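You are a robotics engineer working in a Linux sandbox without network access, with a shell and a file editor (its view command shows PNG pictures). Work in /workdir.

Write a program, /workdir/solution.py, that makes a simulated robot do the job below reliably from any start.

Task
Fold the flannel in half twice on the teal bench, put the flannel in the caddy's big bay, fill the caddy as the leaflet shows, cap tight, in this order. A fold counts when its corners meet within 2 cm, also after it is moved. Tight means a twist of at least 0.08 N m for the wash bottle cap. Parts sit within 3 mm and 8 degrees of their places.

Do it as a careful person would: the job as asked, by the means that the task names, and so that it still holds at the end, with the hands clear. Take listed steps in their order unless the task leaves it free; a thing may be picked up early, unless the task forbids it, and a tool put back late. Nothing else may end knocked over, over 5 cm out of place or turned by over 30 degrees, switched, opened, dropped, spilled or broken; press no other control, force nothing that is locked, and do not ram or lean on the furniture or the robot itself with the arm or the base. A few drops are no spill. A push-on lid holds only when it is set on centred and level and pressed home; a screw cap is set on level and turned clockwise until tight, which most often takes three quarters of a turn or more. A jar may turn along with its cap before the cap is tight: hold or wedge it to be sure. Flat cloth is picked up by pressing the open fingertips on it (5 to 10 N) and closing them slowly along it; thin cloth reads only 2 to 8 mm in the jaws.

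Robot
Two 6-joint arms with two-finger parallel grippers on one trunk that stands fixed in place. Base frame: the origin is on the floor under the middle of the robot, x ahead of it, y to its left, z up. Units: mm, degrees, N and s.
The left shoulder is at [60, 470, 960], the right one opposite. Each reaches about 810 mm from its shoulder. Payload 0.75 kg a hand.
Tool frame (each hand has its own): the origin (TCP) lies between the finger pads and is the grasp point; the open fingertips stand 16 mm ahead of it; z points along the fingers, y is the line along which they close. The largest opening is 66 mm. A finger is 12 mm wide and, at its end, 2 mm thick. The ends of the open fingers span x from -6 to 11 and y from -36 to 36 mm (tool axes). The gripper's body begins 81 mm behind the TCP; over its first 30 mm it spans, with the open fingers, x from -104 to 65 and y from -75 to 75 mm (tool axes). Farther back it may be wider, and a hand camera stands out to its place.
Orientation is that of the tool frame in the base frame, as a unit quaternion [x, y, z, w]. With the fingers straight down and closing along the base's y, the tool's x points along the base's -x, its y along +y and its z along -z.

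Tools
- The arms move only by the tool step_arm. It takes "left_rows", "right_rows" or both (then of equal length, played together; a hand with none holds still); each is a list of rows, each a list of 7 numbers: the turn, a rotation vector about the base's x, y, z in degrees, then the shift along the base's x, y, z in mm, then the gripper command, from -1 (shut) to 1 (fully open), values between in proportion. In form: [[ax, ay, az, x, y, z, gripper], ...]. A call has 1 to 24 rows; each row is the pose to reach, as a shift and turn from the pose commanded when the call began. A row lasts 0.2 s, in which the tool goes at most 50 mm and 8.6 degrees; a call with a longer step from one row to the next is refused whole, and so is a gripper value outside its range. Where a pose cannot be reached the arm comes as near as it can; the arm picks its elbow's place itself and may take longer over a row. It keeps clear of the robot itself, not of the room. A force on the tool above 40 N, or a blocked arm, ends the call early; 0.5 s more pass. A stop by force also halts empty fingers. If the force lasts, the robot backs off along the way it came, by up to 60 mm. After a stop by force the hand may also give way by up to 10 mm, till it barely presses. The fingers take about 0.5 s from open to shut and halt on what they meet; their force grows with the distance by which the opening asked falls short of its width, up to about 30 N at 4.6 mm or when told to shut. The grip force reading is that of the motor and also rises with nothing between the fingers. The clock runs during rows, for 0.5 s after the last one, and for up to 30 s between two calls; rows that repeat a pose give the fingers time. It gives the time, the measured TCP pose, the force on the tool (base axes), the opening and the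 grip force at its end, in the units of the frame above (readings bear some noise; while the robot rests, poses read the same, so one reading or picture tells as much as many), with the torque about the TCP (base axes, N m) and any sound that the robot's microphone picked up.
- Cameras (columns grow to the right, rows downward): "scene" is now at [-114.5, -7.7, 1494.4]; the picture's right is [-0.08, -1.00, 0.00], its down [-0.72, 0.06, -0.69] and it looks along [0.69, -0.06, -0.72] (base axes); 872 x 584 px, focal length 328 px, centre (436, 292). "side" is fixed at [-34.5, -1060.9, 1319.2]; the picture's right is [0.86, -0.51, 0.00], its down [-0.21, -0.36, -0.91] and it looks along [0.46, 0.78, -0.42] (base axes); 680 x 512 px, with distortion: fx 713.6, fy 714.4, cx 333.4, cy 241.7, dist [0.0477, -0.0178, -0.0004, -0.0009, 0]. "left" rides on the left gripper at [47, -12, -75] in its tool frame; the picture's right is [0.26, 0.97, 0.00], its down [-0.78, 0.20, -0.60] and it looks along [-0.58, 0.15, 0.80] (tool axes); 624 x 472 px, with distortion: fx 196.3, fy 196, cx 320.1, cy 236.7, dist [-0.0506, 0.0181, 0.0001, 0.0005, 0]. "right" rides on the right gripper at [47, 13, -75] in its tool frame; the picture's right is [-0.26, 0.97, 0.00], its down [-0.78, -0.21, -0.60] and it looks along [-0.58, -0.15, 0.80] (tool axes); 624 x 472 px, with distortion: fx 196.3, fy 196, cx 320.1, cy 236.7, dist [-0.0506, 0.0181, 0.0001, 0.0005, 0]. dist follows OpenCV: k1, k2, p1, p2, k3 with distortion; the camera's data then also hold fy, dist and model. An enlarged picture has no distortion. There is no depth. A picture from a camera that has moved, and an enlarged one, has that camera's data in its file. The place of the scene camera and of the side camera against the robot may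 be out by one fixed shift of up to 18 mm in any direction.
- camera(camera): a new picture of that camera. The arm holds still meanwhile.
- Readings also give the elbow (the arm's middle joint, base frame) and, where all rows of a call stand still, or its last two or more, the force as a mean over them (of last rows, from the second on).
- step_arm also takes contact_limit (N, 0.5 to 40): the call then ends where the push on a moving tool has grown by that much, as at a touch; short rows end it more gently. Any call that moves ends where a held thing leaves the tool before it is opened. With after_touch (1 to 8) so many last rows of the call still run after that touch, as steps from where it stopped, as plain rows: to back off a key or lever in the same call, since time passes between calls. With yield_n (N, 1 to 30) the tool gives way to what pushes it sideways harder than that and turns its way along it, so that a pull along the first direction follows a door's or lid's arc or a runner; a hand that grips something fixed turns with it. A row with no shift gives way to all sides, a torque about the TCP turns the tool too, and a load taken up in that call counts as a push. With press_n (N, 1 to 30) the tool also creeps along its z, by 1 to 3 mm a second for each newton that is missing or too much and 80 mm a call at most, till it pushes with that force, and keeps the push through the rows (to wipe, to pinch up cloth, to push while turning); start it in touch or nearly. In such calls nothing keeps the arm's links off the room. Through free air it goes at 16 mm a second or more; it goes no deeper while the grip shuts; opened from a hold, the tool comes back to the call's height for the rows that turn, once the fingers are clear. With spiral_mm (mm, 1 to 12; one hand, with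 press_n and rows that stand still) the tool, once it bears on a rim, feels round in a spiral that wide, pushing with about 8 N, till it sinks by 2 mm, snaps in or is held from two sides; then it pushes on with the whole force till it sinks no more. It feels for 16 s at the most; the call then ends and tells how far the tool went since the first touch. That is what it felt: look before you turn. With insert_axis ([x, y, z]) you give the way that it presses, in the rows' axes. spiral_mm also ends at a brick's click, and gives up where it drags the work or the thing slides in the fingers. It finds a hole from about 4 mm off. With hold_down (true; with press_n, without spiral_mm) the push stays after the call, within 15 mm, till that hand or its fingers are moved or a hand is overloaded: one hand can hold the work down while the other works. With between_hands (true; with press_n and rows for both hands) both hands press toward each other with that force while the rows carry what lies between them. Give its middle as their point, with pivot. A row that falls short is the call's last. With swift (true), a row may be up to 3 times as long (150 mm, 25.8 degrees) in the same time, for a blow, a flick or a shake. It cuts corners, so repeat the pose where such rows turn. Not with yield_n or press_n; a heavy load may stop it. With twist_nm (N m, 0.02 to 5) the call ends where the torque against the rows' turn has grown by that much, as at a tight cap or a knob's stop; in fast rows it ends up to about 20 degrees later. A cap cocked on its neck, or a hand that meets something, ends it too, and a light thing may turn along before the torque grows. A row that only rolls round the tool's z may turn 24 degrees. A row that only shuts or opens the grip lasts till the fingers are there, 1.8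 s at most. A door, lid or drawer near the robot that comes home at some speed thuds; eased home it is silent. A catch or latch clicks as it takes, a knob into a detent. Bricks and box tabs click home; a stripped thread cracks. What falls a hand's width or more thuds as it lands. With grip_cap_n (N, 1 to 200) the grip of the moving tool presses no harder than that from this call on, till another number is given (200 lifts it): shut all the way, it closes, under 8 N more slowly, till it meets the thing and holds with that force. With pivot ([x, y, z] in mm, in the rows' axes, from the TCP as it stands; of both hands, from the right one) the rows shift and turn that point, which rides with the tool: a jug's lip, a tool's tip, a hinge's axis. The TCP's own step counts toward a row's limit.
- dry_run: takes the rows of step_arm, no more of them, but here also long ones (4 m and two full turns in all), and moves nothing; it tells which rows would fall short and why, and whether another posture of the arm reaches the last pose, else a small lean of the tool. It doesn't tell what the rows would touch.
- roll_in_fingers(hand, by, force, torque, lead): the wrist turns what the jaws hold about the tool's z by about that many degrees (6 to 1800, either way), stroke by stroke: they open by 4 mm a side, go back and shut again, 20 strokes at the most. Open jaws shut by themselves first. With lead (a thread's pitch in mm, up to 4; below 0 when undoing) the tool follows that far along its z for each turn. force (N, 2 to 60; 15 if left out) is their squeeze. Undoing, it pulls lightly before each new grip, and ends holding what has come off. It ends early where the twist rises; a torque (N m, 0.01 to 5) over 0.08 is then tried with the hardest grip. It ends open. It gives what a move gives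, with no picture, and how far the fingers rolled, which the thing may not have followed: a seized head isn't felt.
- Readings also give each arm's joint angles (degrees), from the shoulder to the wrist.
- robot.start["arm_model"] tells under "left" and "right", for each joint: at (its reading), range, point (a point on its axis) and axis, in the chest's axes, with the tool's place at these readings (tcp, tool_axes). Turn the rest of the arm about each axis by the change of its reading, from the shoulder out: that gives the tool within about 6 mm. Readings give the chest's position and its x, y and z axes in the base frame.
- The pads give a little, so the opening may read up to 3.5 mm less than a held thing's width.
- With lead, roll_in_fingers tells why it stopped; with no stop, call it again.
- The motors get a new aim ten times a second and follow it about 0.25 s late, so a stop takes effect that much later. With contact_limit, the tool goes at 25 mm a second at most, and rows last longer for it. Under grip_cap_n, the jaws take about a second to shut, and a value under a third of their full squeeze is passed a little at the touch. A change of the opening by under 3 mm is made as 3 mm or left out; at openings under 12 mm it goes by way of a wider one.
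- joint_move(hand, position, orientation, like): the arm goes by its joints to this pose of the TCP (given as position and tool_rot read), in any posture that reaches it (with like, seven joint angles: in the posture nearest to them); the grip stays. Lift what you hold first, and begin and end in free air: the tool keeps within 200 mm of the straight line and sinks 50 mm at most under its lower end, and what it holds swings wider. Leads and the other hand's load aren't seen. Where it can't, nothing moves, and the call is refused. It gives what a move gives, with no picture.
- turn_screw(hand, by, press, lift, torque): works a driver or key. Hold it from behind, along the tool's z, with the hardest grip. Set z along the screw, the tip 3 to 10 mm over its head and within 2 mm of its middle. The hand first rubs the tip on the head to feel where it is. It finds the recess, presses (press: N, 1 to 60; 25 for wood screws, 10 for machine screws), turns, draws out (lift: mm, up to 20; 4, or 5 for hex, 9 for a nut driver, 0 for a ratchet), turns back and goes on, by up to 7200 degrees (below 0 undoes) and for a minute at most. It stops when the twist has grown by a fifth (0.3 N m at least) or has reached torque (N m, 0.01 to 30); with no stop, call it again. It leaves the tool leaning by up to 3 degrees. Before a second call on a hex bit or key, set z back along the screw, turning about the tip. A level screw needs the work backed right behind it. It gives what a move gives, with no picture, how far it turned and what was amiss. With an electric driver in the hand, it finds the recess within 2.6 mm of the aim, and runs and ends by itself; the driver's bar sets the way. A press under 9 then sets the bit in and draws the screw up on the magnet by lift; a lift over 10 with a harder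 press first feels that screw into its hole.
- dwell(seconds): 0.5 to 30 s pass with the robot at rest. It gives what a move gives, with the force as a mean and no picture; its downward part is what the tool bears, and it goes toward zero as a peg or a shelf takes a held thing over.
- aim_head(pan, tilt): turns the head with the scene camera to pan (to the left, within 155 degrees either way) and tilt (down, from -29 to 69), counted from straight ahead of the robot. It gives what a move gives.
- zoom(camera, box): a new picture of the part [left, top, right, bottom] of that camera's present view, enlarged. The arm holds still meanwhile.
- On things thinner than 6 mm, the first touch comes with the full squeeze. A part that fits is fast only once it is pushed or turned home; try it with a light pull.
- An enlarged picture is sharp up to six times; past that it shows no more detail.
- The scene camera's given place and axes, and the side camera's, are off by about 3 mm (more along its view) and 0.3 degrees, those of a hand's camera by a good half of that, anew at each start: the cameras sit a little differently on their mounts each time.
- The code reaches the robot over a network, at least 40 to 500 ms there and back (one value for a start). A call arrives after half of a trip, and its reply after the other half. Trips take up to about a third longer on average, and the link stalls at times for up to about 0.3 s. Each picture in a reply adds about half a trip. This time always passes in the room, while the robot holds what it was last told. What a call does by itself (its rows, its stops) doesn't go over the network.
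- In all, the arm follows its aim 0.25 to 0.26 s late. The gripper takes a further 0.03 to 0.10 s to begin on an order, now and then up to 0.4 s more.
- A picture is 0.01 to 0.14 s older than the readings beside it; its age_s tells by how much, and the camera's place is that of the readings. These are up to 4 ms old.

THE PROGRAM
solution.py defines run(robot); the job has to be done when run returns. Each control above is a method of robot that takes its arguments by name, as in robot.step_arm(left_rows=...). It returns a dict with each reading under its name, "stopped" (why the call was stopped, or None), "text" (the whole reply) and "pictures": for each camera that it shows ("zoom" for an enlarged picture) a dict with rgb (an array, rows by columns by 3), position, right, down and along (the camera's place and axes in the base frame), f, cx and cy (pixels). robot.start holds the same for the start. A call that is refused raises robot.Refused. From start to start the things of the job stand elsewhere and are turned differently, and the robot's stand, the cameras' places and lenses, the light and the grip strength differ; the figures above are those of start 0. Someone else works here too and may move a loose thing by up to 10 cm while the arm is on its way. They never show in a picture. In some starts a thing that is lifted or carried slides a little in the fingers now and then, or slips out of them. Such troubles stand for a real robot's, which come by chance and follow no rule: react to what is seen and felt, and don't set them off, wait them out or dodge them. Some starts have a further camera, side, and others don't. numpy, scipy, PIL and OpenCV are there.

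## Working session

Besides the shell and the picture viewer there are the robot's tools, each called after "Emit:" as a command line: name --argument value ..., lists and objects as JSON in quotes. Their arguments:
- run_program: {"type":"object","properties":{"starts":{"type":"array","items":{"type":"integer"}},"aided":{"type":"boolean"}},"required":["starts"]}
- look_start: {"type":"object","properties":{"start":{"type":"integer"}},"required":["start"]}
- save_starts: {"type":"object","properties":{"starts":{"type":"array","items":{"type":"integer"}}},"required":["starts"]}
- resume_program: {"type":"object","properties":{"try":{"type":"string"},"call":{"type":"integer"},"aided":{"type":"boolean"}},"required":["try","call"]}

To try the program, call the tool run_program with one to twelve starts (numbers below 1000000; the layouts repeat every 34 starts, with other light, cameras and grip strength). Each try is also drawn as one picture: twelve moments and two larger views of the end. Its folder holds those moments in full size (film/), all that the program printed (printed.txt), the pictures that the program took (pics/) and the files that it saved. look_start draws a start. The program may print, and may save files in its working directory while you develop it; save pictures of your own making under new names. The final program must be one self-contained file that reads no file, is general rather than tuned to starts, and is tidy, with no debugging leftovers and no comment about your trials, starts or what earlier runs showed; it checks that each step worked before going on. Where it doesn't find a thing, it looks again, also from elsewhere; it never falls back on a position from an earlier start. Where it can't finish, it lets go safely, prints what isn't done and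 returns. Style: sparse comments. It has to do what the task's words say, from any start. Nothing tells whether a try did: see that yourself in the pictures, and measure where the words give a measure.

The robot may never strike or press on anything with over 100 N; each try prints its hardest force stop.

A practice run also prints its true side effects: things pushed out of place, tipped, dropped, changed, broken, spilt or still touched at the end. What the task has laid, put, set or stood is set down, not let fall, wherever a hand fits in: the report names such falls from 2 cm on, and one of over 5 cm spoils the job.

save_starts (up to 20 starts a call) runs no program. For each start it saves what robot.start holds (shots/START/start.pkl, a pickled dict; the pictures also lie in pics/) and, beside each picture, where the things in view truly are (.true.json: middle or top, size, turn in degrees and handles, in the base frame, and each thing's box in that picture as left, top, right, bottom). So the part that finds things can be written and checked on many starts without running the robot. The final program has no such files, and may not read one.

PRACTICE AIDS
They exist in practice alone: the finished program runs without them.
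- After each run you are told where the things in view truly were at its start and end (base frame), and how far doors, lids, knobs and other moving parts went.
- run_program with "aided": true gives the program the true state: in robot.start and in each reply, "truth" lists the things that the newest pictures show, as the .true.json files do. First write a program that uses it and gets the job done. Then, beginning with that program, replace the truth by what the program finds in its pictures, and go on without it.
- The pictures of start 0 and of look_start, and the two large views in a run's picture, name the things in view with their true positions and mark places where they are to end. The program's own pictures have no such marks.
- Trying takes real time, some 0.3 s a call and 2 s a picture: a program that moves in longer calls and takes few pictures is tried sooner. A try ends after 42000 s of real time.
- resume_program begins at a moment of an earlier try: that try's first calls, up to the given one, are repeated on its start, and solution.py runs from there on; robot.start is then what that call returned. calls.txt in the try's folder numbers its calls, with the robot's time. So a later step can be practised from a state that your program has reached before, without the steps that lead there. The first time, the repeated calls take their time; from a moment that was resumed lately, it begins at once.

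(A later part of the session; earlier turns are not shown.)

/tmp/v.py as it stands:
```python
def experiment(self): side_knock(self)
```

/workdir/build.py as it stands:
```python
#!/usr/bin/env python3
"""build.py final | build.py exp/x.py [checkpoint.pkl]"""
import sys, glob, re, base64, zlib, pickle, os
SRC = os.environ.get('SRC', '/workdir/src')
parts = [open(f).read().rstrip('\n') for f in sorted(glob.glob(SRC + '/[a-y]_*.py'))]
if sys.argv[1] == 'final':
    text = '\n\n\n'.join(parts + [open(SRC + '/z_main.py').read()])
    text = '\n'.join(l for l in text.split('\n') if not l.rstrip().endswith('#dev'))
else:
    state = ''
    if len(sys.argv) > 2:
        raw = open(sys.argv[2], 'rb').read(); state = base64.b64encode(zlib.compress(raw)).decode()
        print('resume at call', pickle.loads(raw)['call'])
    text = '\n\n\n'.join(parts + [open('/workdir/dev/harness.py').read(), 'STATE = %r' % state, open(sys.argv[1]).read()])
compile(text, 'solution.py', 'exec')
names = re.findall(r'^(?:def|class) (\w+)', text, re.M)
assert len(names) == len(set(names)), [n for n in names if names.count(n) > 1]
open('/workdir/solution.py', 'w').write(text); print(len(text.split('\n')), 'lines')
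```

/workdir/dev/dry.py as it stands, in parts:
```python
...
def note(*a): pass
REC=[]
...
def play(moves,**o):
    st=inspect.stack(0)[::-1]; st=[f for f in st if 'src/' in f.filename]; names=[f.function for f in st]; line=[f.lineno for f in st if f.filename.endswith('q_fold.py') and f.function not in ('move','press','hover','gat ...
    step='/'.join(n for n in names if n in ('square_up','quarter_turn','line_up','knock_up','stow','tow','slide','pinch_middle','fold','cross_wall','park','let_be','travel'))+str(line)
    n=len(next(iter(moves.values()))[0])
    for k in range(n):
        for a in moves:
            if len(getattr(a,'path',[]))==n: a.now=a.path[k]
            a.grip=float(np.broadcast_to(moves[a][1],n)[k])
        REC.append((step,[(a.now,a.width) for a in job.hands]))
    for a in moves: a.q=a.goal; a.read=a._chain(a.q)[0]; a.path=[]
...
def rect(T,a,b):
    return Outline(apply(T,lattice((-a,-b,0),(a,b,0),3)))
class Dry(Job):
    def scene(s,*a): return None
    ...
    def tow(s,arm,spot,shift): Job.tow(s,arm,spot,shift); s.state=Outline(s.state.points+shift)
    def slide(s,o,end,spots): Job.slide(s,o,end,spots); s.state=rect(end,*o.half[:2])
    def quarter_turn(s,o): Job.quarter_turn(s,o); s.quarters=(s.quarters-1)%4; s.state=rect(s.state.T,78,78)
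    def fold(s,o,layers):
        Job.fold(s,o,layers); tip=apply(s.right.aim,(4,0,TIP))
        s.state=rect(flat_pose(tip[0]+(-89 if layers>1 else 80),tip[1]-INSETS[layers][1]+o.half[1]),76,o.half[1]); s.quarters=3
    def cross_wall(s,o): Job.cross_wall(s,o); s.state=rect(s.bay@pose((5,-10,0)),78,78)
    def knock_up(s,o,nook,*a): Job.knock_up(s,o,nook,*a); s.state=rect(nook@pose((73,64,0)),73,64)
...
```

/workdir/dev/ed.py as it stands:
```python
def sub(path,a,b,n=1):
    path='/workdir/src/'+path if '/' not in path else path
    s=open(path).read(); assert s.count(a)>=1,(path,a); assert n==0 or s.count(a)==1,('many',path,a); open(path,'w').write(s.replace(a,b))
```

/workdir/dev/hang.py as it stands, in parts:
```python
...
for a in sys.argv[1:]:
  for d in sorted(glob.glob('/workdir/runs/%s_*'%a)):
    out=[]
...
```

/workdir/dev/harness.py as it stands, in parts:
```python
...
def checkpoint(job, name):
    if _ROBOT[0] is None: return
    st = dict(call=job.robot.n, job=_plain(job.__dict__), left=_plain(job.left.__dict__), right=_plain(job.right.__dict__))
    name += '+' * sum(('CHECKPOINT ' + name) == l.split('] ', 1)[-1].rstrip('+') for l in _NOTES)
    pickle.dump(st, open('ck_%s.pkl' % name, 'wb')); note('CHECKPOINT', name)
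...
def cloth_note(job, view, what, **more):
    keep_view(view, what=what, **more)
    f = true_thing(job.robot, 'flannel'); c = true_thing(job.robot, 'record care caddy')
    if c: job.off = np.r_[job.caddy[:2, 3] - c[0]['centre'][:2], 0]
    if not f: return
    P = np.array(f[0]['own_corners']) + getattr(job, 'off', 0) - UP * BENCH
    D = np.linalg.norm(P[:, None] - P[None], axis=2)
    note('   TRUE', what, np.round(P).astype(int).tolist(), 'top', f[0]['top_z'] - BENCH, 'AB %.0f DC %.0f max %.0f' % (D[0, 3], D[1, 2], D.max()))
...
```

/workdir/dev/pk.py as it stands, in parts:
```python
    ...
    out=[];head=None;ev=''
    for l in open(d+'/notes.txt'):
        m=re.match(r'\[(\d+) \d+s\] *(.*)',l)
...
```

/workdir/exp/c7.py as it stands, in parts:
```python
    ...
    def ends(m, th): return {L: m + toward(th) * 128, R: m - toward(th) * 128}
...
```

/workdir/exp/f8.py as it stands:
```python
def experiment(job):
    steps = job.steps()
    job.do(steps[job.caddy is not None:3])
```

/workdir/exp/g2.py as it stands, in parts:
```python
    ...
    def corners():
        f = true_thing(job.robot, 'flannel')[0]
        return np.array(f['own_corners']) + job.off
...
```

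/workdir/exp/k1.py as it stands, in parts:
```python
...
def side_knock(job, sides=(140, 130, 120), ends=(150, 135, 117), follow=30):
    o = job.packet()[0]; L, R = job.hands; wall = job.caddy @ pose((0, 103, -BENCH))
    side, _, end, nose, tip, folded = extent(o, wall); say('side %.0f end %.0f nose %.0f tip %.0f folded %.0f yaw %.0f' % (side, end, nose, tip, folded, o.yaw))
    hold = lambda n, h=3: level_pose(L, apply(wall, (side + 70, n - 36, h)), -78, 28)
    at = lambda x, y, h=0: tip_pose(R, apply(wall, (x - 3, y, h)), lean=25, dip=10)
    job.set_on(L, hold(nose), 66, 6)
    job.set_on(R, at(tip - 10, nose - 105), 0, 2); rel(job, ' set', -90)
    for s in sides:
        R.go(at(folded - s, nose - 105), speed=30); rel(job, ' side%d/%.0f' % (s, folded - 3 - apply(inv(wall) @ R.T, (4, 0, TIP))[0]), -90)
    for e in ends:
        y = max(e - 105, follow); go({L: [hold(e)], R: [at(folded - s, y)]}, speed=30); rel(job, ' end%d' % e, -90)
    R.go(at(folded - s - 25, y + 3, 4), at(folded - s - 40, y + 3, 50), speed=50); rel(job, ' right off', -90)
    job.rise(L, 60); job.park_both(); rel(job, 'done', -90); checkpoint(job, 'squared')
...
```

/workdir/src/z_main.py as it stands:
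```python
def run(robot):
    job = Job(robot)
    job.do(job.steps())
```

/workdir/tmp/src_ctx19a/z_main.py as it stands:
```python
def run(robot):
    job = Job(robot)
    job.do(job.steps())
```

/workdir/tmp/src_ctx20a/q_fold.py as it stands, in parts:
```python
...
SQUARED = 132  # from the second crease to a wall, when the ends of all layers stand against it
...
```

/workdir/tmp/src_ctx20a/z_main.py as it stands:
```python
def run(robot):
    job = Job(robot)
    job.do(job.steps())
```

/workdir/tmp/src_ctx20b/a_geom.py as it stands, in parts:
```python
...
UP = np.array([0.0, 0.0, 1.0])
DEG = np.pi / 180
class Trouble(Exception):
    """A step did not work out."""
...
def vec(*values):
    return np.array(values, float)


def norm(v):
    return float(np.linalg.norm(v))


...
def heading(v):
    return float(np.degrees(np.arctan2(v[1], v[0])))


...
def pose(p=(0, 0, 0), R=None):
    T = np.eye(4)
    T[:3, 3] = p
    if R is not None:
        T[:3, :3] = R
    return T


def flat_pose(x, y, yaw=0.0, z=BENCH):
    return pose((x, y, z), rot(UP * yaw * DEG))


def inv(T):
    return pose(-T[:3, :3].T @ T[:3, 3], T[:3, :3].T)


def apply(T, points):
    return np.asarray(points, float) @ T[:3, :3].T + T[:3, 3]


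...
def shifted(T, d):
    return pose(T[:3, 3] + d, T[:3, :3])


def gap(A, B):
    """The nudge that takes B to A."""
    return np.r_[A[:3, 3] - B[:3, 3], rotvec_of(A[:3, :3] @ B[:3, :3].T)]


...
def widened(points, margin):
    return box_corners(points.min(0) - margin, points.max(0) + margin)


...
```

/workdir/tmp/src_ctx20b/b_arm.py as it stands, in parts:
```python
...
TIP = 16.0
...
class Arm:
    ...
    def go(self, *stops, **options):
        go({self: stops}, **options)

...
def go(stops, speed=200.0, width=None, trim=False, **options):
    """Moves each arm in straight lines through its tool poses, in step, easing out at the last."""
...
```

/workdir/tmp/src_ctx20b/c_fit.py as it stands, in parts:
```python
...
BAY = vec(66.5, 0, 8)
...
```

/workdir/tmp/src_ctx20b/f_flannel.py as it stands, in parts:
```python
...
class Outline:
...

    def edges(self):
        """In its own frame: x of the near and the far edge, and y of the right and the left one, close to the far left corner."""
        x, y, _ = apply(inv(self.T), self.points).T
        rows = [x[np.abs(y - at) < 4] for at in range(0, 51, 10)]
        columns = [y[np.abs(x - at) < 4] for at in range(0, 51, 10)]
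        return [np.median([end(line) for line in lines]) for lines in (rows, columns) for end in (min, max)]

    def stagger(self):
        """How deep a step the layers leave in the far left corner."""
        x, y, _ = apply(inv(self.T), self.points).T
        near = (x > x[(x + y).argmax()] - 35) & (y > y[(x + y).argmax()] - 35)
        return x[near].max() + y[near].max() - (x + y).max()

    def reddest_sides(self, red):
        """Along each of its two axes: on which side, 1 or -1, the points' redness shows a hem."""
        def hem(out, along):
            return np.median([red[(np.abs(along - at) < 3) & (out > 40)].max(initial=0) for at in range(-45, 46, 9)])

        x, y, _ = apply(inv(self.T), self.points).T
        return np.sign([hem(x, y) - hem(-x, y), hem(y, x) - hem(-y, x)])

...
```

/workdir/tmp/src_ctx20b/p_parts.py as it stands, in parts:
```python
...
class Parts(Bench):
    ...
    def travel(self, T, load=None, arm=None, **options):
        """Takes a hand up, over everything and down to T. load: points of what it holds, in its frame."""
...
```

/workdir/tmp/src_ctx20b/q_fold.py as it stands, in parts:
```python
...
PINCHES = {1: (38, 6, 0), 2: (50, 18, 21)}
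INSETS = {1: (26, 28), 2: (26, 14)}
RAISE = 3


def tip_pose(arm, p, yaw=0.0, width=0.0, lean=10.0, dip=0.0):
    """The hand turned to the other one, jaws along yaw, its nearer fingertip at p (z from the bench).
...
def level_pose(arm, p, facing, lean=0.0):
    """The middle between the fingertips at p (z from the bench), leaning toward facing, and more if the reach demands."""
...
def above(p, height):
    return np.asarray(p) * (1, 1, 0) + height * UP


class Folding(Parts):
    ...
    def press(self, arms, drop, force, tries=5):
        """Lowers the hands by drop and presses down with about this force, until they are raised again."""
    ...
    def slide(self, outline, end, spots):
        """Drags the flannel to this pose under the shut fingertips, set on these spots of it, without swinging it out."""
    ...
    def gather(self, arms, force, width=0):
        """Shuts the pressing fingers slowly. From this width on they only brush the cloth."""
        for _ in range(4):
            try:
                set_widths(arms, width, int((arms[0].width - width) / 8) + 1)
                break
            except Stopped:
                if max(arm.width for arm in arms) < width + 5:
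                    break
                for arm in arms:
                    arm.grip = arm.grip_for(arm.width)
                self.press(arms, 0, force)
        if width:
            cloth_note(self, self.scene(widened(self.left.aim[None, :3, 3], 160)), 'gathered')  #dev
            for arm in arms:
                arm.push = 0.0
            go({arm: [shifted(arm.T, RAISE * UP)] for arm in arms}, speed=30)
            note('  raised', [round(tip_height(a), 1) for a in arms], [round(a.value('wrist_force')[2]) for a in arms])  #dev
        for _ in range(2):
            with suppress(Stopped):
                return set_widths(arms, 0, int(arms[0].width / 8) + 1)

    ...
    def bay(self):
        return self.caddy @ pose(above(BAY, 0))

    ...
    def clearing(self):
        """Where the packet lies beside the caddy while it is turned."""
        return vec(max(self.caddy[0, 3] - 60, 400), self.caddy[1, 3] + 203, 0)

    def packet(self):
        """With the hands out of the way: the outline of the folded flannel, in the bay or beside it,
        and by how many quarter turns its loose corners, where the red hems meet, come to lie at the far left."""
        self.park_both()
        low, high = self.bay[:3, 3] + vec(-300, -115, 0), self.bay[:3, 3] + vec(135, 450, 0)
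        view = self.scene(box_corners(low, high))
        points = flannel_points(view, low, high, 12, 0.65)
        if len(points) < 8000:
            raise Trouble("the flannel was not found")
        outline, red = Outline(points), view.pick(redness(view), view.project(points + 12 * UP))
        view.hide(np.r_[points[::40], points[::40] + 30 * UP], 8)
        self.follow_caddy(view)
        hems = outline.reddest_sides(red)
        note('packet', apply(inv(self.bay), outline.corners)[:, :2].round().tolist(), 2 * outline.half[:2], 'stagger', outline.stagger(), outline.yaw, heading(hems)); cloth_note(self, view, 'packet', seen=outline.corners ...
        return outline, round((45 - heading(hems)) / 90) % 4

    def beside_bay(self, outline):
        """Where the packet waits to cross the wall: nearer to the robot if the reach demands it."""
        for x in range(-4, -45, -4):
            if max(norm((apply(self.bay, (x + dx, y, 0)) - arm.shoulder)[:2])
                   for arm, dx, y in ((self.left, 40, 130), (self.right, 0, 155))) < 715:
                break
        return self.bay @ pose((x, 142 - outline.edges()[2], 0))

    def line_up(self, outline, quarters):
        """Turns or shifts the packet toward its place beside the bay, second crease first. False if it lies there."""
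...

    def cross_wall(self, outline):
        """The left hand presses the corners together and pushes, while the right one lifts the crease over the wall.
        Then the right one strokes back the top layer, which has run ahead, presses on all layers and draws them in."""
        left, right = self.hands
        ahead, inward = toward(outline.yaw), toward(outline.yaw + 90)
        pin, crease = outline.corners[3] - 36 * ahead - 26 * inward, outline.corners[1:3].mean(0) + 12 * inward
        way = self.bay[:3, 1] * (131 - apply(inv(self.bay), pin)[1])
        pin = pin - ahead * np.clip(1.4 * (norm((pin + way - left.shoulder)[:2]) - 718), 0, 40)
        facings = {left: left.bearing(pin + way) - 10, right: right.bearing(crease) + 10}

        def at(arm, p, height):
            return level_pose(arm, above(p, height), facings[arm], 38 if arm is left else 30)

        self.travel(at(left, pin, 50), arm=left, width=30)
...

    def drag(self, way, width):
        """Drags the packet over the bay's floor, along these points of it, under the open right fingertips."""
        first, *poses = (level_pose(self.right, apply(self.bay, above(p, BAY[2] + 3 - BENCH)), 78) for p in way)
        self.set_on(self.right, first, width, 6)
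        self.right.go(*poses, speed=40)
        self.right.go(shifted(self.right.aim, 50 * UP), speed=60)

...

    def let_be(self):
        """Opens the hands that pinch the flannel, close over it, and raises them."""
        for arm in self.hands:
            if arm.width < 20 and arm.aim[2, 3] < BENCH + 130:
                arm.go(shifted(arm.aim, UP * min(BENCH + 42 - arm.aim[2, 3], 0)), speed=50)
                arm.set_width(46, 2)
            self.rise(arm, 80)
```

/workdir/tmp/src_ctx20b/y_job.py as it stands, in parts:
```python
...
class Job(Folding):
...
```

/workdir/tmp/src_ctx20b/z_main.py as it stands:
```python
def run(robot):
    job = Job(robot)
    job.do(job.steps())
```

Emit:
resume_program --try "146_start13" --call 127 --aided true

```text
start 13: the program ran to its end; ended at 295 s after 28 calls; force stops 0; side effects: none; picture: runs/153_start13/film.png
truly, at the start (base frame, mm): flannel middle [407.0, 221.0, 741.0], its own corners [[224.0, 346.0, 741.0], [281.0, 50.0, 741.0], [580.0, 100.0, 741.0], [523.0, 397.0, 743.0]], 100% lying open; teal bench top [520.0, 80.0, 740.0], turned -90.0 degrees; caddy's big bay top [451.0, -70.0, 748.0], turned -90.0 degrees; velvet record brush middle [253.0, -323.0, 758.0], turned 102.0 degrees; record wash bottle middle [326.0, -277.0, 780.0], turned -84.0 degrees; record weight middle [357.0, -422.0, 758.0], turned 125.0 degrees; spindle adapter middle [404.0, -323.0, 749.0], turned 5.0 degrees; spindle adapter middle [646.0, -256.0, 749.0], turned -81.0 degrees; stylus brush middle [387.0, -259.0, 760.0], turned 34.0 degrees; wash bottle cap middle [611.0, -397.0, 749.0], turned 51.0 degrees; brush stand middle [495.0, -235.0, 749.0], turned 180.0 degrees; record care caddy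 middle [385.0, -70.0, 761.0], turned -90.0 degrees; leaflet middle [683.0, 13.0, 873.0], turned -87.0 degrees
truly, at the end (base frame, mm): flannel middle [415.0, 97.0, 747.0], its own corners [[365.0, 34.0, 741.0], [367.0, 30.0, 769.0], [364.0, 33.0, 766.0], [373.0, 34.0, 745.0]], 24% lying open; teal bench top [520.0, 80.0, 740.0], turned -90.0 degrees; caddy's big bay top [451.0, -70.0, 748.0], turned -90.0 degrees; velvet record brush middle [253.0, -323.0, 758.0], turned 102.0 degrees; record wash bottle middle [326.0, -277.0, 780.0], turned -84.0 degrees; record weight middle [357.0, -422.0, 758.0], turned 125.0 degrees; spindle adapter middle [404.0, -323.0, 749.0], turned 5.0 degrees; spindle adapter middle [646.0, -256.0, 749.0], turned -81.0 degrees; stylus brush middle [387.0, -259.0, 760.0], turned 34.0 degrees; wash bottle cap middle [611.0, -397.0, 749.0], turned 51.0 degrees; brush stand middle [495.0, -235.0, 749.0], turned 180.0 degrees
side -60 end 24 nose 173 tip -77 folded 98 yaw -4
 set A(-80,307,1) B(12,18,2) C(21,26,1) D(20,27,3) top24 max34
 side140/149 A(-83,323,1) B(16,6,1) C(26,13,0) D(25,14,2) top24 max29
 side130/139 A(-84,335,1) B(15,0,2) C(28,6,0) D(27,6,2) top25 max29
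 side120/130 A(-83,350,1) B(13,-3,4) C(24,-3,13) D(24,-4,15) top25 max29
 end150 A(-64,363,1) B(13,-4,8) C(24,-3,16) D(25,-4,19) top28 max32
 end135 A(-51,362,1) B(13,4,6) C(14,-5,16) D(16,-5,25) top29 max30
 end117 A(-42,362,2) B(5,4,5) C(5,-6,16) D(7,-5,25) top30 max26
 right off A(-38,356,1) B(1,9,4) C(2,-1,25) D(6,2,28) top30 max29
done A(-37,356,1) B(0,8,4) C(1,-1,25) D(4,2,28) top29 max28
```

```bash
cd /workdir
python3 - <<'EOF'
s=open('exp/h2_base.py').read()
s=s.replace("nose - 105","nose - 112").replace("e - 105","e - 112")
open('exp/h2_base.py','w').write(s)
EOF
echo "def experiment(self): side_knock(self, (140, 130, 142), (135, 117))" > /tmp/v.py
cat exp/h_base.py exp/h2_base.py /tmp/v.py > exp/k1.py; ./build.py exp/k1.py runs/146_start28/ck_turned.pkl
```

```text
resume at call 121
2297 lines
```

Emit:
resume_program --try "146_start28" --call 121 --aided true

```text
start 28: the program ran to its end; ended at 267 s after 26 calls; force stops 0; side effects: none; picture: runs/154_start28/film.png
truly, at the start (base frame, mm): flannel middle [492.0, 115.0, 741.0], its own corners [[315.0, 249.0, 741.0], [357.0, -50.0, 741.0], [658.0, -14.0, 741.0], [617.0, 285.0, 743.0]], 100% lying open; teal bench top [620.0, -20.0, 740.0], turned -90.0 degrees; caddy's big bay top [551.0, -170.0, 748.0], turned -90.0 degrees; velvet record brush middle [347.0, -338.0, 758.0], turned -91.0 degrees; record wash bottle middle [290.0, -314.0, 780.0], turned -92.0 degrees; record weight middle [469.0, -522.0, 758.0], turned 115.0 degrees; spindle adapter middle [569.0, -467.0, 749.0], turned 72.0 degrees; spindle adapter middle [639.0, -419.0, 749.0], turned 13.0 degrees; stylus brush middle [496.0, -316.0, 760.0], turned 131.0 degrees; wash bottle cap middle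 [448.0, -422.0, 749.0], turned 84.0 degrees; record care caddy middle [485.0, -170.0, 761.0], turned -90.0 degrees; brush stand middle [595.0, -335.0, 749.0], turned -180.0 degrees
truly, at the end (base frame, mm): flannel middle [432.0, -12.0, 750.0], its own corners [[362.0, -61.0, 755.0], [358.0, -66.0, 748.0], [360.0, -65.0, 742.0], [376.0, -63.0, 742.0]], 22% lying open; teal bench top [620.0, -20.0, 740.0], turned -90.0 degrees; caddy's big bay top [551.0, -170.0, 748.0], turned -90.0 degrees; velvet record brush middle [347.0, -338.0, 758.0], turned -91.0 degrees; record wash bottle middle [290.0, -314.0, 780.0], turned -92.0 degrees; record weight middle [469.0, -522.0, 758.0], turned 115.0 degrees; spindle adapter middle [569.0, -467.0, 749.0], turned 72.0 degrees; spindle adapter middle [639.0, -419.0, 749.0], turned 13.0 degrees; stylus brush middle [496.0, -316.0, 760.0], turned 131.0 degrees; wash bottle cap middle [448.0, -422.0, 749.0], turned 84.0 degrees; brush stand middle [595.0, -335.0, 749.0], turned -180.0 degrees; record care caddy middle [485.0, -170.0, 761.0], turned -90.0 degrees
side -136 end 27 nose 188 tip -150 folded 14 yaw -6
 set A(10,339,1) B(22,25,0) C(32,9,0) D(22,3,2) top24 max33
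 side140/146 A(8,347,1) B(24,18,0) C(35,2,0) D(23,-3,2) top24 max35
 side130/133 A(10,363,1) B(23,6,0) C(33,-9,2) D(20,-11,7) top24 max34
 side142/142 A(10,355,1) B(23,12,0) C(35,-3,0) D(21,-8,1) top24 max35
 end135 A(53,357,1) B(12,14,0) C(12,-1,0) D(13,-3,8) top34 max19
 end117 A(55,357,13) B(9,14,-12) C(9,-2,-11) D(11,-3,-4) top41 max21
 right off A(60,357,15) B(3,14,-13) C(4,-2,-13) D(6,-4,-7) top41 max19
done A(61,357,15) B(2,14,-13) C(4,-2,-13) D(5,-4,-7) top38 max19
```

```bash
cd /workdir; ./build.py exp/k1.py runs/146_start13/ck_turned.pkl
```

```text
resume at call 127
2297 lines
```

Emit:
resume_program --try "146_start13" --call 127 --aided true

```text
start 13: the program ran to its end; ended at 294 s after 26 calls; force stops 0; side effects: none; picture: runs/155_start13/film.png
truly, at the start (base frame, mm): flannel middle [407.0, 221.0, 741.0], its own corners [[224.0, 346.0, 741.0], [281.0, 50.0, 741.0], [580.0, 100.0, 741.0], [523.0, 397.0, 743.0]], 100% lying open; teal bench top [520.0, 80.0, 740.0], turned -90.0 degrees; caddy's big bay top [451.0, -70.0, 748.0], turned -90.0 degrees; velvet record brush middle [253.0, -323.0, 758.0], turned 102.0 degrees; record wash bottle middle [326.0, -277.0, 780.0], turned -84.0 degrees; record weight middle [357.0, -422.0, 758.0], turned 125.0 degrees; spindle adapter middle [404.0, -323.0, 749.0], turned 5.0 degrees; spindle adapter middle [646.0, -256.0, 749.0], turned -81.0 degrees; stylus brush middle [387.0, -259.0, 760.0], turned 34.0 degrees; wash bottle cap middle [611.0, -397.0, 749.0], turned 51.0 degrees; brush stand middle [495.0, -235.0, 749.0], turned 180.0 degrees; record care caddy middle [385.0, -70.0, 761.0], turned -90.0 degrees; leaflet middle [683.0, 13.0, 873.0], turned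 -87.0 degrees
truly, at the end (base frame, mm): flannel middle [412.0, 96.0, 746.0], its own corners [[339.0, 34.0, 741.0], [354.0, 34.0, 742.0], [353.0, 35.0, 741.0], [346.0, 35.0, 743.0]], 24% lying open; teal bench top [520.0, 80.0, 740.0], turned -90.0 degrees; caddy's big bay top [451.0, -70.0, 748.0], turned -90.0 degrees; velvet record brush middle [253.0, -323.0, 758.0], turned 102.0 degrees; record wash bottle middle [326.0, -277.0, 780.0], turned -84.0 degrees; record weight middle [357.0, -422.0, 758.0], turned 125.0 degrees; spindle adapter middle [404.0, -323.0, 749.0], turned 5.0 degrees; spindle adapter middle [646.0, -256.0, 749.0], turned -81.0 degrees; stylus brush middle [387.0, -259.0, 760.0], turned 34.0 degrees; wash bottle cap middle [611.0, -397.0, 749.0], turned 51.0 degrees; brush stand middle [495.0, -235.0, 749.0], turned 180.0 degrees
side -60 end 24 nose 173 tip -77 folded 97 yaw -4
 set A(-80,308,1) B(13,18,2) C(22,26,1) D(21,26,3) top25 max34
 side140/148 A(-82,325,1) B(16,4,1) C(26,12,0) D(25,12,2) top25 max29
 side130/139 A(-83,335,1) B(15,1,1) C(27,5,0) D(26,5,2) top25 max27
 side142/140 A(-78,335,1) B(13,2,1) C(22,4,0) D(21,5,2) top25 max22
 end135 A(-48,331,1) B(10,5,2) C(11,12,0) D(11,13,2) top25 max17
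 end117 A(-37,330,1) B(-1,7,2) C(-1,14,0) D(0,15,1) top30 max15
 right off A(-37,330,1) B(-1,7,2) C(-1,14,0) D(0,15,1) top30 max15
done A(-37,330,1) B(-1,7,2) C(-1,14,0) D(0,15,1) top25 max15
```

```bash
cd /workdir/dev; cat > pin.py <<'EOF'
# pin.py RUN.. : fold-2 pinch: how far each corner (A B | D C) was drawn in at 'gathered' and 'pinched', widths, lines
import sys,glob,re,numpy as np,ast
for a in sys.argv[1:]:
  for d in sorted(glob.glob('/workdir/runs/%s_*'%a)):
    out=[];two=False
    for l in open(d+'/notes.txt'):
        t=l.split('] ',1)[-1].strip()
        if t.startswith('outline'): yaw=np.radians(float(t.split()[-1])); ah=np.array([np.cos(yaw),np.sin(yaw),0])
        if t.startswith('TRUE'):
            P=np.array(ast.literal_eval(t[t.index('[['):t.rindex(']')+1]),float); w=t.split()[1]
            if w=='flannel':
                P0=P; two=np.linalg.norm(P[0]-P[3])<40 and np.linalg.norm(P[0]-P[1])>200
                if np.linalg.norm(P[0]-P[1])<200 and not (out and out[-1].startswith('RAW')): out.append('RAW'+t.split()[-1])
            elif two and w in('gathered','pinched'): m=(P-P0)@ah; out.append('%s %d %d|%d %d'%(w[0],-m[0],-m[3],m[1],m[2]))
        elif two and t.startswith('ridge'): out.append(t[6]+' '+t.split(' ',2)[2].replace(' ',''))
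        elif two and t.startswith('raised'): out.append('h'+','.join(re.findall(r'\((-?[\d.]+)\)',t)))
    print(d.split('/')[-1].replace('start',''),*out)
EOF
python3 pin.py 123 144 146 148
```

```text
123_22 g 16 11|19 18 h3.0,0.2 p 10 6|24 23 l 3.60[-37.2,50.2] r 1.80[None,35.8] RAW23
123_24 g 18 17|14 15 h2.1,-0.1 p 17 14|14 15 l 6.80[-45.0,46.3] r 2.80[-47.0,None] RAW32
123_28 g 16 12|18 18 h3.2,0.0 p 15 12|20 20 l 3.10[-41.7,47.0] r 2.80[-49.0,50.2] RAW32
123_5 g 14 13|22 19 h2.6,-0.1 p 12 10|20 17 l 7.10[-42.5,49.5] r 2.20[-50.2,None] g 28 25|38 36 h2.6 p 30 28|40 38 l 6.20[-30.8,34.8] RAW21
144_1 g 12 12|17 17 h2.4,0.2 p 13 13|16 16 l 3.80[-43.5,47.3] r 1.90[-48.5,41.8] RAW19
144_13 g 11 14|12 14 h1.4,2.2 p 12 12|13 15 l 3.10[-45.5,46.5] r 2.00[-45.8,None] RAW19
144_28 g 18 17|13 14 h2.2,-0.5 p 17 16|14 16 l 3.50[-45.8,43.7] r 2.40[-44.5,48.2] RAW33
144_5 g 24 28|10 12 h2.0,0.5 p 30 30|11 12 l 9.90[-48.2,None] r 3.70[-48.0,44.5] RAW102
146_1 g 14 13|17 17 h4.3,1.0 p 11 12|18 18 l 3.20[-41.3,48.8] r 3.00[-46.3,46.5] RAW25
146_13 g 12 10|19 20 h4.9,4.7 p 11 7|20 21 l 2.70[-39.2,50.5] r 3.50[-46.3,48.5] RAW34
146_14 g 19 17|13 13 h2.7,0.3 p 19 16|10 10 l 4.40[-48.7,43.5] r 3.70[-48.7,43.7] RAW27
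146_28 g 20 17|16 17 h3.9,-0.4 p 33 16|16 11 l 2.80[-45.0,33.7] r 2.10[-49.7,42.2] RAW34
146_3 g 18 17|17 16 h2.0,1.3 p 20 17|17 15 l 2.90[-44.0,45.0] r 2.20[-50.5,40.5] RAW42
146_5 g 20 18|14 14 h8.5,1.7 p 13 12|15 15 l 4.00[-44.8,49.5] r 2.80[-46.0,46.0] RAW23
148_1 g 6 15|5 8 h2.0,1.1 p 4 18|2 7 l 3.00[-46.5,31.5] r 2.20[None,38.7] RAW57
148_13 g -6 11|1 10 h2.1,3.4 p -8 14|-1 8 l 2.00[-47.5,51.8] r 2.00[-42.8,44.0] RAW181
148_28 g -2 12|2 15 h3.9,-0.8 p -1 14|0 16 l 3.10[-45.0,34.0] r 2.40[-42.8,43.0] RAW56
148_5 g 0 14|8 17 h4.4,4.1 p -2 14|6 16 l 1.90[-42.5,49.2] r 2.20[-41.0,43.0] RAW167
```

```bash
cd /workdir/dev; cat > /tmp/e.py <<'EOF'
from ed import sub
import re
p='/workdir/src/f_flannel.py'; s=open(p).read()
a=s.index("    def edges(self):"); b=s.index("    def reddest_sides")
s=s[:a]+'''    def folded_corner(self, turn=0):
        """For the packet, turned so far from having its loose corners at the far left: a frame where its creases meet,
        with x toward the open side and y toward the loose ends."""
        T = self.T @ flat_pose(0, 0, turn, 0)
        x, y, _ = apply(inv(T), self.points).T
        return T @ pose((x[np.abs(y - 38) < 6].min(), y[np.abs(x - 45) < 10].min(), 0))

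'''+s[b:]
open(p,'w').write(s)
p='/workdir/src/q_fold.py'; s=open(p).read()
s=s.replace("'stagger', outline.stagger(), ","")
a=s.index("    def beside_bay(self, outline):"); b=s.index("    def cross_wall(self, outline):")
s=s[:a]+'''    def line_up(self, outline, quarters, end, within):
        """Gives the packet one of the quarter turns that it needs, or else slides it to end. False if it lies there."""
        if quarters % 4:
            self.slide(outline, flat_pose(*self.clearing[:2], 103), {self.left: vec(58, 38, 0), self.right: vec(-50, -14, 0)})
        elif (np.abs(gap(outline.T, end)[[0, 1, 5]]) > within * vec(1, 1, DEG)).any():
            self.slide(outline, end, {self.left: vec(30, 50, 0), self.right: vec(-45, -45, 0)})
        else:
            return False
        return True

    def set_on(self, arm, T, width, force=6):
        """Sets the fingertips down from above, and presses."""
        self.travel(shifted(T, 50 * UP), arm=arm, width=width)
        arm.go(shifted(T, 17 * UP), speed=80, trim=True)
        self.press([arm], 17, force, force - 1)

    def knock_up(self, outline, wall):
        """The left hand holds the packet by its second crease, while the right fingertips push its open side in.
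        Then they take it along till the ends of all layers stand against the wall."""
        left, right = self.hands
        start = outline.folded_corner(180)
        side = apply(inv(start), outline.points)[:, 0].max()
        touch, end = (wall @ flat_pose((inv(wall) @ start)[0, 3], -length - 10, 5, 0) for length in (SQUARED + 25, SQUARED))

        def hold(T):
            return level_pose(left, above(apply(T, (84, 38, 0)), 3), heading(T[:3, 1]) + 6, 28)

        def stop(T, width):
            return tip_pose(right, above(apply(T, (width + 3, 112, 0)), 0), lean=25, dip=10)

        note('  knock', side, *(inv(wall) @ start)[:2, 3])  #dev
        self.set_on(left, hold(start), 66)
        self.set_on(right, stop(start, side + 10), 0, 2)
        right.go(stop(start, 130), stop(start, 142), speed=30)
        cloth_note(self, self.scene(widened(outline.corners, 60)), 'sided')  #dev
        go({left: [hold(touch)], right: [stop(touch, 142)]}, speed=30)
        left.go(hold(end), speed=30)
        right.go(shifted(stop(touch, 165), 4 * UP), shifted(stop(touch, 180), 50 * UP), speed=50)

    def square_up(self):
        """Brings the packet's corners together on the bench, against the caddy's wall."""
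        knocks = 0
        for _ in range(9):
            outline, quarters = self.packet()
            wall = self.caddy @ flat_pose(0, 103, 180, 0)
            if knocks and (inv(wall) @ outline.folded_corner(180))[1, 3] > -SQUARED - 25 - 5 * knocks:
                note('squared', (inv(wall) @ outline.folded_corner(180))[1, 3]); checkpoint(self, 'squared')  #dev
                return
            with suppress(Stopped):
                if not self.line_up(outline, quarters - 2, flat_pose(*self.clearing[:2]), (25, 40, 15)):
                    checkpoint(self, 'turned')  #dev
                    self.knock_up(outline, wall)
                    knocks += 1
            self.let_be()
        raise Trouble("the flannel's corners could not be brought together")

    # Into the bay

    def beside_bay(self):
        """Where the packet waits to cross the wall: nearer to the robot if the reach demands it."""
        for x in range(-4, -45, -4):
            if max(norm((apply(self.bay, (x + dx, y, 0)) - arm.shoulder)[:2])
                   for arm, dx, y in ((self.left, 40, 130), (self.right, 0, 155))) < 715:
                break
        return self.bay @ pose((x, 218, 0))

'''+s[b:]
a=s.index("    def drag(self, way, width):"); b=s.index("    def let_be(self):")
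s=s[:a]+'''    def drag(self, poses, spot, width):
        """Drags the packet over the bay's floor through these poses, under the open right fingertips set on this spot of it."""
        arm = self.right
        first, *way = (level_pose(arm, above(apply(T, spot), BAY[2] + 3), heading(T[:3, 1]) - 12) for T in poses)
        self.set_on(arm, first, width)
        arm.go(*way, speed=40)
        cloth_note(self, self.scene(widened(arm.aim[None, :3, 3], 140)), 'dragged')  #dev
        arm.go(shifted(arm.aim, 50 * UP), speed=60)

    def into_corner(self, outline, corner):
        """Squares the packet in the bay's corner: first its open side, then its ends."""
        start = outline.folded_corner()
        length = apply(inv(start), outline.points)[:, 1].max()
        stops = ((175, length + 14, 0), (136, length + 14, -2), (143, SQUARED + 4, 2))
        note('  knock', length, *(inv(corner) @ start)[:2, 3])  #dev
        self.drag([start] + [corner @ flat_pose(-x, -y, turn, 0) for x, y, turn in stops], (84, 42, 0), 66)

    def stow(self):
        """Turns the packet's second crease toward the caddy, brings the packet over the wall and squares it in the bay."""
        crossings = knocks = 0
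        for _ in range(16):
            outline, quarters = self.packet()
            corner, local = self.bay @ pose((92, 97, 0)), apply(inv(self.bay), outline.points)
            middle, (low, fifth, high) = local.mean(0), np.percentile(local, (1, 20, 99), axis=0)
            inside = -97 < low[0] < -35 and -99 < low[1] and high[1] < 101
            if inside and knocks and ((inv(corner) @ outline.folded_corner())[:2, 3] > -vec(146, SQUARED + 15) - 7 * knocks).all():
                note('stowed', (inv(corner) @ outline.folded_corner())[:2, 3], low, high); checkpoint(self, 'stowed')  #dev
                return
            with suppress(Stopped):
                if inside:
                    checkpoint(self, 'inside')  #dev
                    self.into_corner(outline, corner)
                    knocks += 1
                elif fifth[1] < 45:
                    self.drag([self.bay @ pose(middle), self.bay], np.minimum(middle, (90, 40, 0)) - middle, 30)
                elif not self.line_up(outline, quarters, self.beside_bay(), (15, 10, 8)):
                    checkpoint(self, 'beside')  #dev
                    crossings += 1
                    self.cross_wall(outline, 8 + 4 * crossings)
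            self.let_be()
        raise Trouble("the flannel could not be brought into the bay")

'''+s[b:]
s=s.replace("def cross_wall(self, outline):","def cross_wall(self, outline, bite):").replace("outline.corners[1:3].mean(0) + 12 * inward","outline.corners[1:3].mean(0) + bite * inward")
s=s.replace("INSETS = {1: (26, 28), 2: (26, 14)}\nRAISE = 3\n","INSETS = {1: (26, 28), 2: (20, 14)}\nRAISE = 1\nSQUARED = 117  # from the second crease to a wall, when the ends of all layers bear against it\n")
open(p,'w').write(s)
s=open('dry.py').read()
s=s.replace("'quarter_turn','line_up'","'into_corner','line_up'")
s=s.replace("    def slide(s,o,end,spots): Job.slide(s,o,end,spots); s.state=rect(end,*o.half[:2])\n","    def slide(s,o,end,spots):\n        Job.slide(s,o,end,spots); s.state=rect(end,*o.half[:2])\n        if heading(end[:3,0])>90: s.quarters=(s.quarters-1)%4; s.state=rect(flat_pose(*end[:2,3],2),78,78)\n")
s=re.sub(r"    def quarter_turn.*\n","",s)
s=s.replace("tip[0]+(-89 if layers>1 else 80)","tip[0]-89")
s=s.replace("def cross_wall(s,o): Job.cross_wall(s,o)","def cross_wall(s,o,b): Job.cross_wall(s,o,b)")
s=re.sub(r"    def knock_up.*\n","    def knock_up(s,o,w): Job.knock_up(s,o,w); s.state=rect(flat_pose(o.T[0,3],w[1,3]+64),78,64)\n    def into_corner(s,o,c): Job.into_corner(s,o,c); s.state=rect(c@pose((-73,-64,0)),73,64)\n",s)
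open('dry.py','w').write(s)
EOF
python3 - < /tmp/e.py; grep -n "def go" -A28 ../src/b_arm.py | sed -n 1,75p; python3 dry.py 1 13 5 3 2>&1 | tail -40
```

```text
233:    def go(self, *stops, **options):
234-        go({self: stops}, **options)
235-
236-    def raised(self, T, height):
237-        """T lifted to at least this height over the bench, and drawn in if it has to be."""
238-        T = shifted(T, UP * max(BENCH + height - T[2, 3], 0))
239-        while self.stretch(T) > 0:
240-            T = shifted(T, -2 * toward(self.bearing(T[:3, 3])))
241-        return T
242-
243-    def arc(self, start, end, step=130.0):
244-        """Poses from start to end on an arc about the shoulder, so as to stay within reach and not wind the wrist up."""
245-        def unswung(T):
246-            way = self.bearing(T[:3, 3])
247-            turn = rot(UP * -way * DEG)
248-            roll = wrap(facing_of(T) - way)
249-            return vec(way, roll), pose(turn @ (T[:3, 3] - self.shoulder), rot(UP * -roll * DEG) @ turn @ T[:3, :3])
250-
251-        (a, A), (b, B) = unswung(start), unswung(end)
252-        count = int(max(norm(end[:3, 3] - start[:3, 3]), 3 * abs(b - a)[1], 200 * norm(gap(B, A)[3:])) / step) + 1
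253-        poses = []
254-        for s in np.linspace(0, 1, count + 1):
255-            (way, roll), T = (a + (b - a) * s) * DEG, nudged(A, gap(B, A) * s)
256-            poses.append(self.raised(pose(self.shoulder + rot(UP * way) @ T[:3, 3], rot(UP * (way + roll)) @ T[:3, :3]), -99))
257-        return poses[:-1] + [end]
258-
259-    def swing(self, T, speed=230.0, **options):
260-        self.go(*self.arc(self.aim, T)[1:], speed=speed, **options)
261-
--
311:def go(stops, speed=200.0, width=None, trim=False, **options):
312-    """Moves each arm in straight lines through its tool poses, in step, easing out at the last."""
313-    paths = {arm: [arm.aim] for arm in stops}
314-    legs = list(zip(*stops.values()))
315-    for leg in legs:
316-        steps = {arm: gap(T, paths[arm][-1]) for arm, T in zip(stops, leg)}
317-        shift, turn = (max(norm(d[part]) for d in steps.values()) for part in (slice(3), slice(3, 6)))
318-        count = int(max(shift / (0.2 * speed), turn / (min(7.5, speed / 15) * DEG))) + 1
319-        shares = np.arange(1, count + 1) / count
320-        if leg is legs[-1] and max(shift, 200 * turn) / count > 10:
321-            shares = np.r_[shares[:-1], 1 - 0.4 / count, 1 - 0.12 / count, 1 - 0.02 / count, 1]
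322-        for arm, path in paths.items():
323-            path += [nudged(path[-1], steps[arm] * s) for s in shares]
324-    play({arm: (arm.commands(path[1:], trim), arm.grip_for(width)) for arm, path in paths.items()}, **options)
325-
326-
327-def set_widths(arms, width, rows=1, **options):
328-    """Moves the fingers, over so many rows, with the arms still."""
329-    play({arm: ([arm.command] * rows, np.linspace(arm.grip, arm.grip_for(width), rows + 1)[1:])
330-          for arm in arms}, **options)
     fold/pinch_middle[173] {'Rcaddy': 4}
     fold/pinch_middle[175] {'Rcaddy': 4}
     square_up/knock_up[309] {'Rcaddy': 3}
     square_up/knock_up[310] {'Rcaddy': 3}
     square_up/knock_up[311] {'Rcaddy': 2}
     stow/line_up/slide[115] {'Rcaddy': 1}
     stow/cross_wall[372] {'Rcaddy': 4}
     stow/cross_wall[374] {'Rcaddy': 4}
     stow/cross_wall[376] {'Rcaddy': 3}
     stow/into_corner[288] {'Rcaddy': 3}
     stow/into_corner[384] {'Rcaddy': 3}
5 [535.0, -170.0]
     fold/pinch_middle[173] {'Rcaddy': 4}
     fold/pinch_middle[175] {'Rcaddy': 4}
     square_up/line_up/slide[115] {'Rcaddy': 1}
     square_up/knock_up[309] {'Rcaddy': 3}
     square_up/knock_up[310] {'Rcaddy': 3}
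     square_up/knock_up[311] {'Rcaddy': 2}
     stow/line_up/slide[115] {'Rcaddy': 1}
     stow/cross_wall[356] {'Rcaddy': 6}
     stow/cross_wall[372] {'Rcaddy': 4}
     stow/cross_wall[374] {'hh': 2, 'Rcaddy': 4}
     stow/cross_wall[376] {'Rcaddy': 3}
     stow/into_corner[288] {'Rcaddy': 3}
     stow/into_corner[384] {'Rcaddy': 3}
3 [485.0, -70.0]
     fold/pinch_middle[173] {'Rcaddy': 4}
     fold/pinch_middle[175] {'Rcaddy': 4}
     square_up/line_up/slide[115] {'Rcaddy': 1}
     square_up/knock_up[309] {'Rcaddy': 3}
     square_up/knock_up[310] {'Rcaddy': 3}
     square_up/knock_up[311] {'Rcaddy': 2}
     stow/line_up/slide[115] {'Rcaddy': 1}
     stow/cross_wall[356] {'Rcaddy': 5}
     stow/cross_wall[357] {'Rcaddy': 5}
     stow/cross_wall[372] {'Rcaddy': 4}
     stow/cross_wall[374] {'Rcaddy': 4}
     stow/cross_wall[376] {'Rcaddy': 3}
     stow/into_corner[288] {'Rcaddy': 3}
     stow/into_corner[384] {'Rcaddy': 3}
```

```bash
cd /workdir/dev; sed -i 's/for length in (SQUARED + 25, SQUARED))/for length in (SQUARED + 29, SQUARED))/' ../src/q_fold.py; sed -n '115p;288p;384p' ../src/q_fold.py; cat >> dry.py <<'EOF'
    if os.environ.get('SEQ'):
        last=None
        for step,hands in REC:
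            if os.environ['SEQ'] in step and step!=last: print(step,[(apply(T,(4,0,TIP))-job.caddy[:3,3]).round().tolist() for T,w in hands])
            last=step
EOF
SEQ='slide[117' ONLY=square python3 dry.py 1 3 2>&1 | tail -32
```

```text
        self.move([at(T, 1) for T in path[1:]], 70)
        self.press([arm], 17, force, force - 1)
        arm.go(*way, speed=40)
1 [435.0, -20.0]
     square_up/line_up/slide[115] {'Rcaddy': 1}
     square_up/knock_up[309] {'Rcaddy': 6}
     square_up/knock_up[310] {'Rcaddy': 6}
     square_up/knock_up[311] {'Rcaddy': 6}
slide[117] [[-130.0, 397.0, 14.0], [-130.0, 152.0, 15.0]]
slide[117] [[61.0, 217.0, 16.0], [-130.0, 193.0, 17.0]]
square_up/line_up/slide[117] [[-85.0, 251.0, 16.0], [-10.0, 157.0, 17.0]]
stow/line_up/slide[117] [[-85.0, 251.0, 16.0], [-10.0, 157.0, 17.0]]
stow/line_up/slide[117] [[-85.0, 251.0, 16.0], [-10.0, 157.0, 17.0]]
stow/line_up/slide[117] [[52.0, 268.0, 16.0], [-22.0, 173.0, 17.0]]
3 [485.0, -70.0]
     square_up/line_up/slide[115] {'Rcaddy': 1}
     square_up/knock_up[309] {'Rcaddy': 6}
     square_up/knock_up[310] {'Rcaddy': 6}
     square_up/knock_up[311] {'Rcaddy': 6}
slide[117] [[-165.0, 397.0, 14.0], [-165.0, 152.0, 14.0]]
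slide[117] [[61.0, 217.0, 14.0], [-165.0, 195.0, 15.0]]
square_up/line_up/slide[117] [[-110.0, 251.0, 16.0], [-35.0, 157.0, 17.0]]
stow/line_up/slide[117] [[-110.0, 251.0, 16.0], [-35.0, 157.0, 17.0]]
stow/line_up/slide[117] [[-110.0, 251.0, 16.0], [-35.0, 157.0, 17.0]]
stow/line_up/slide[117] [[52.0, 268.0, 16.0], [-22.0, 173.0, 17.0]]
```

```bash
cd /workdir; sed -i 's/self.caddy\[1, 3\] + 203, 0)/self.caddy[1, 3] + 209, 0)/' src/q_fold.py; ./build.py exp/f8.py
```

```text
2267 lines
```

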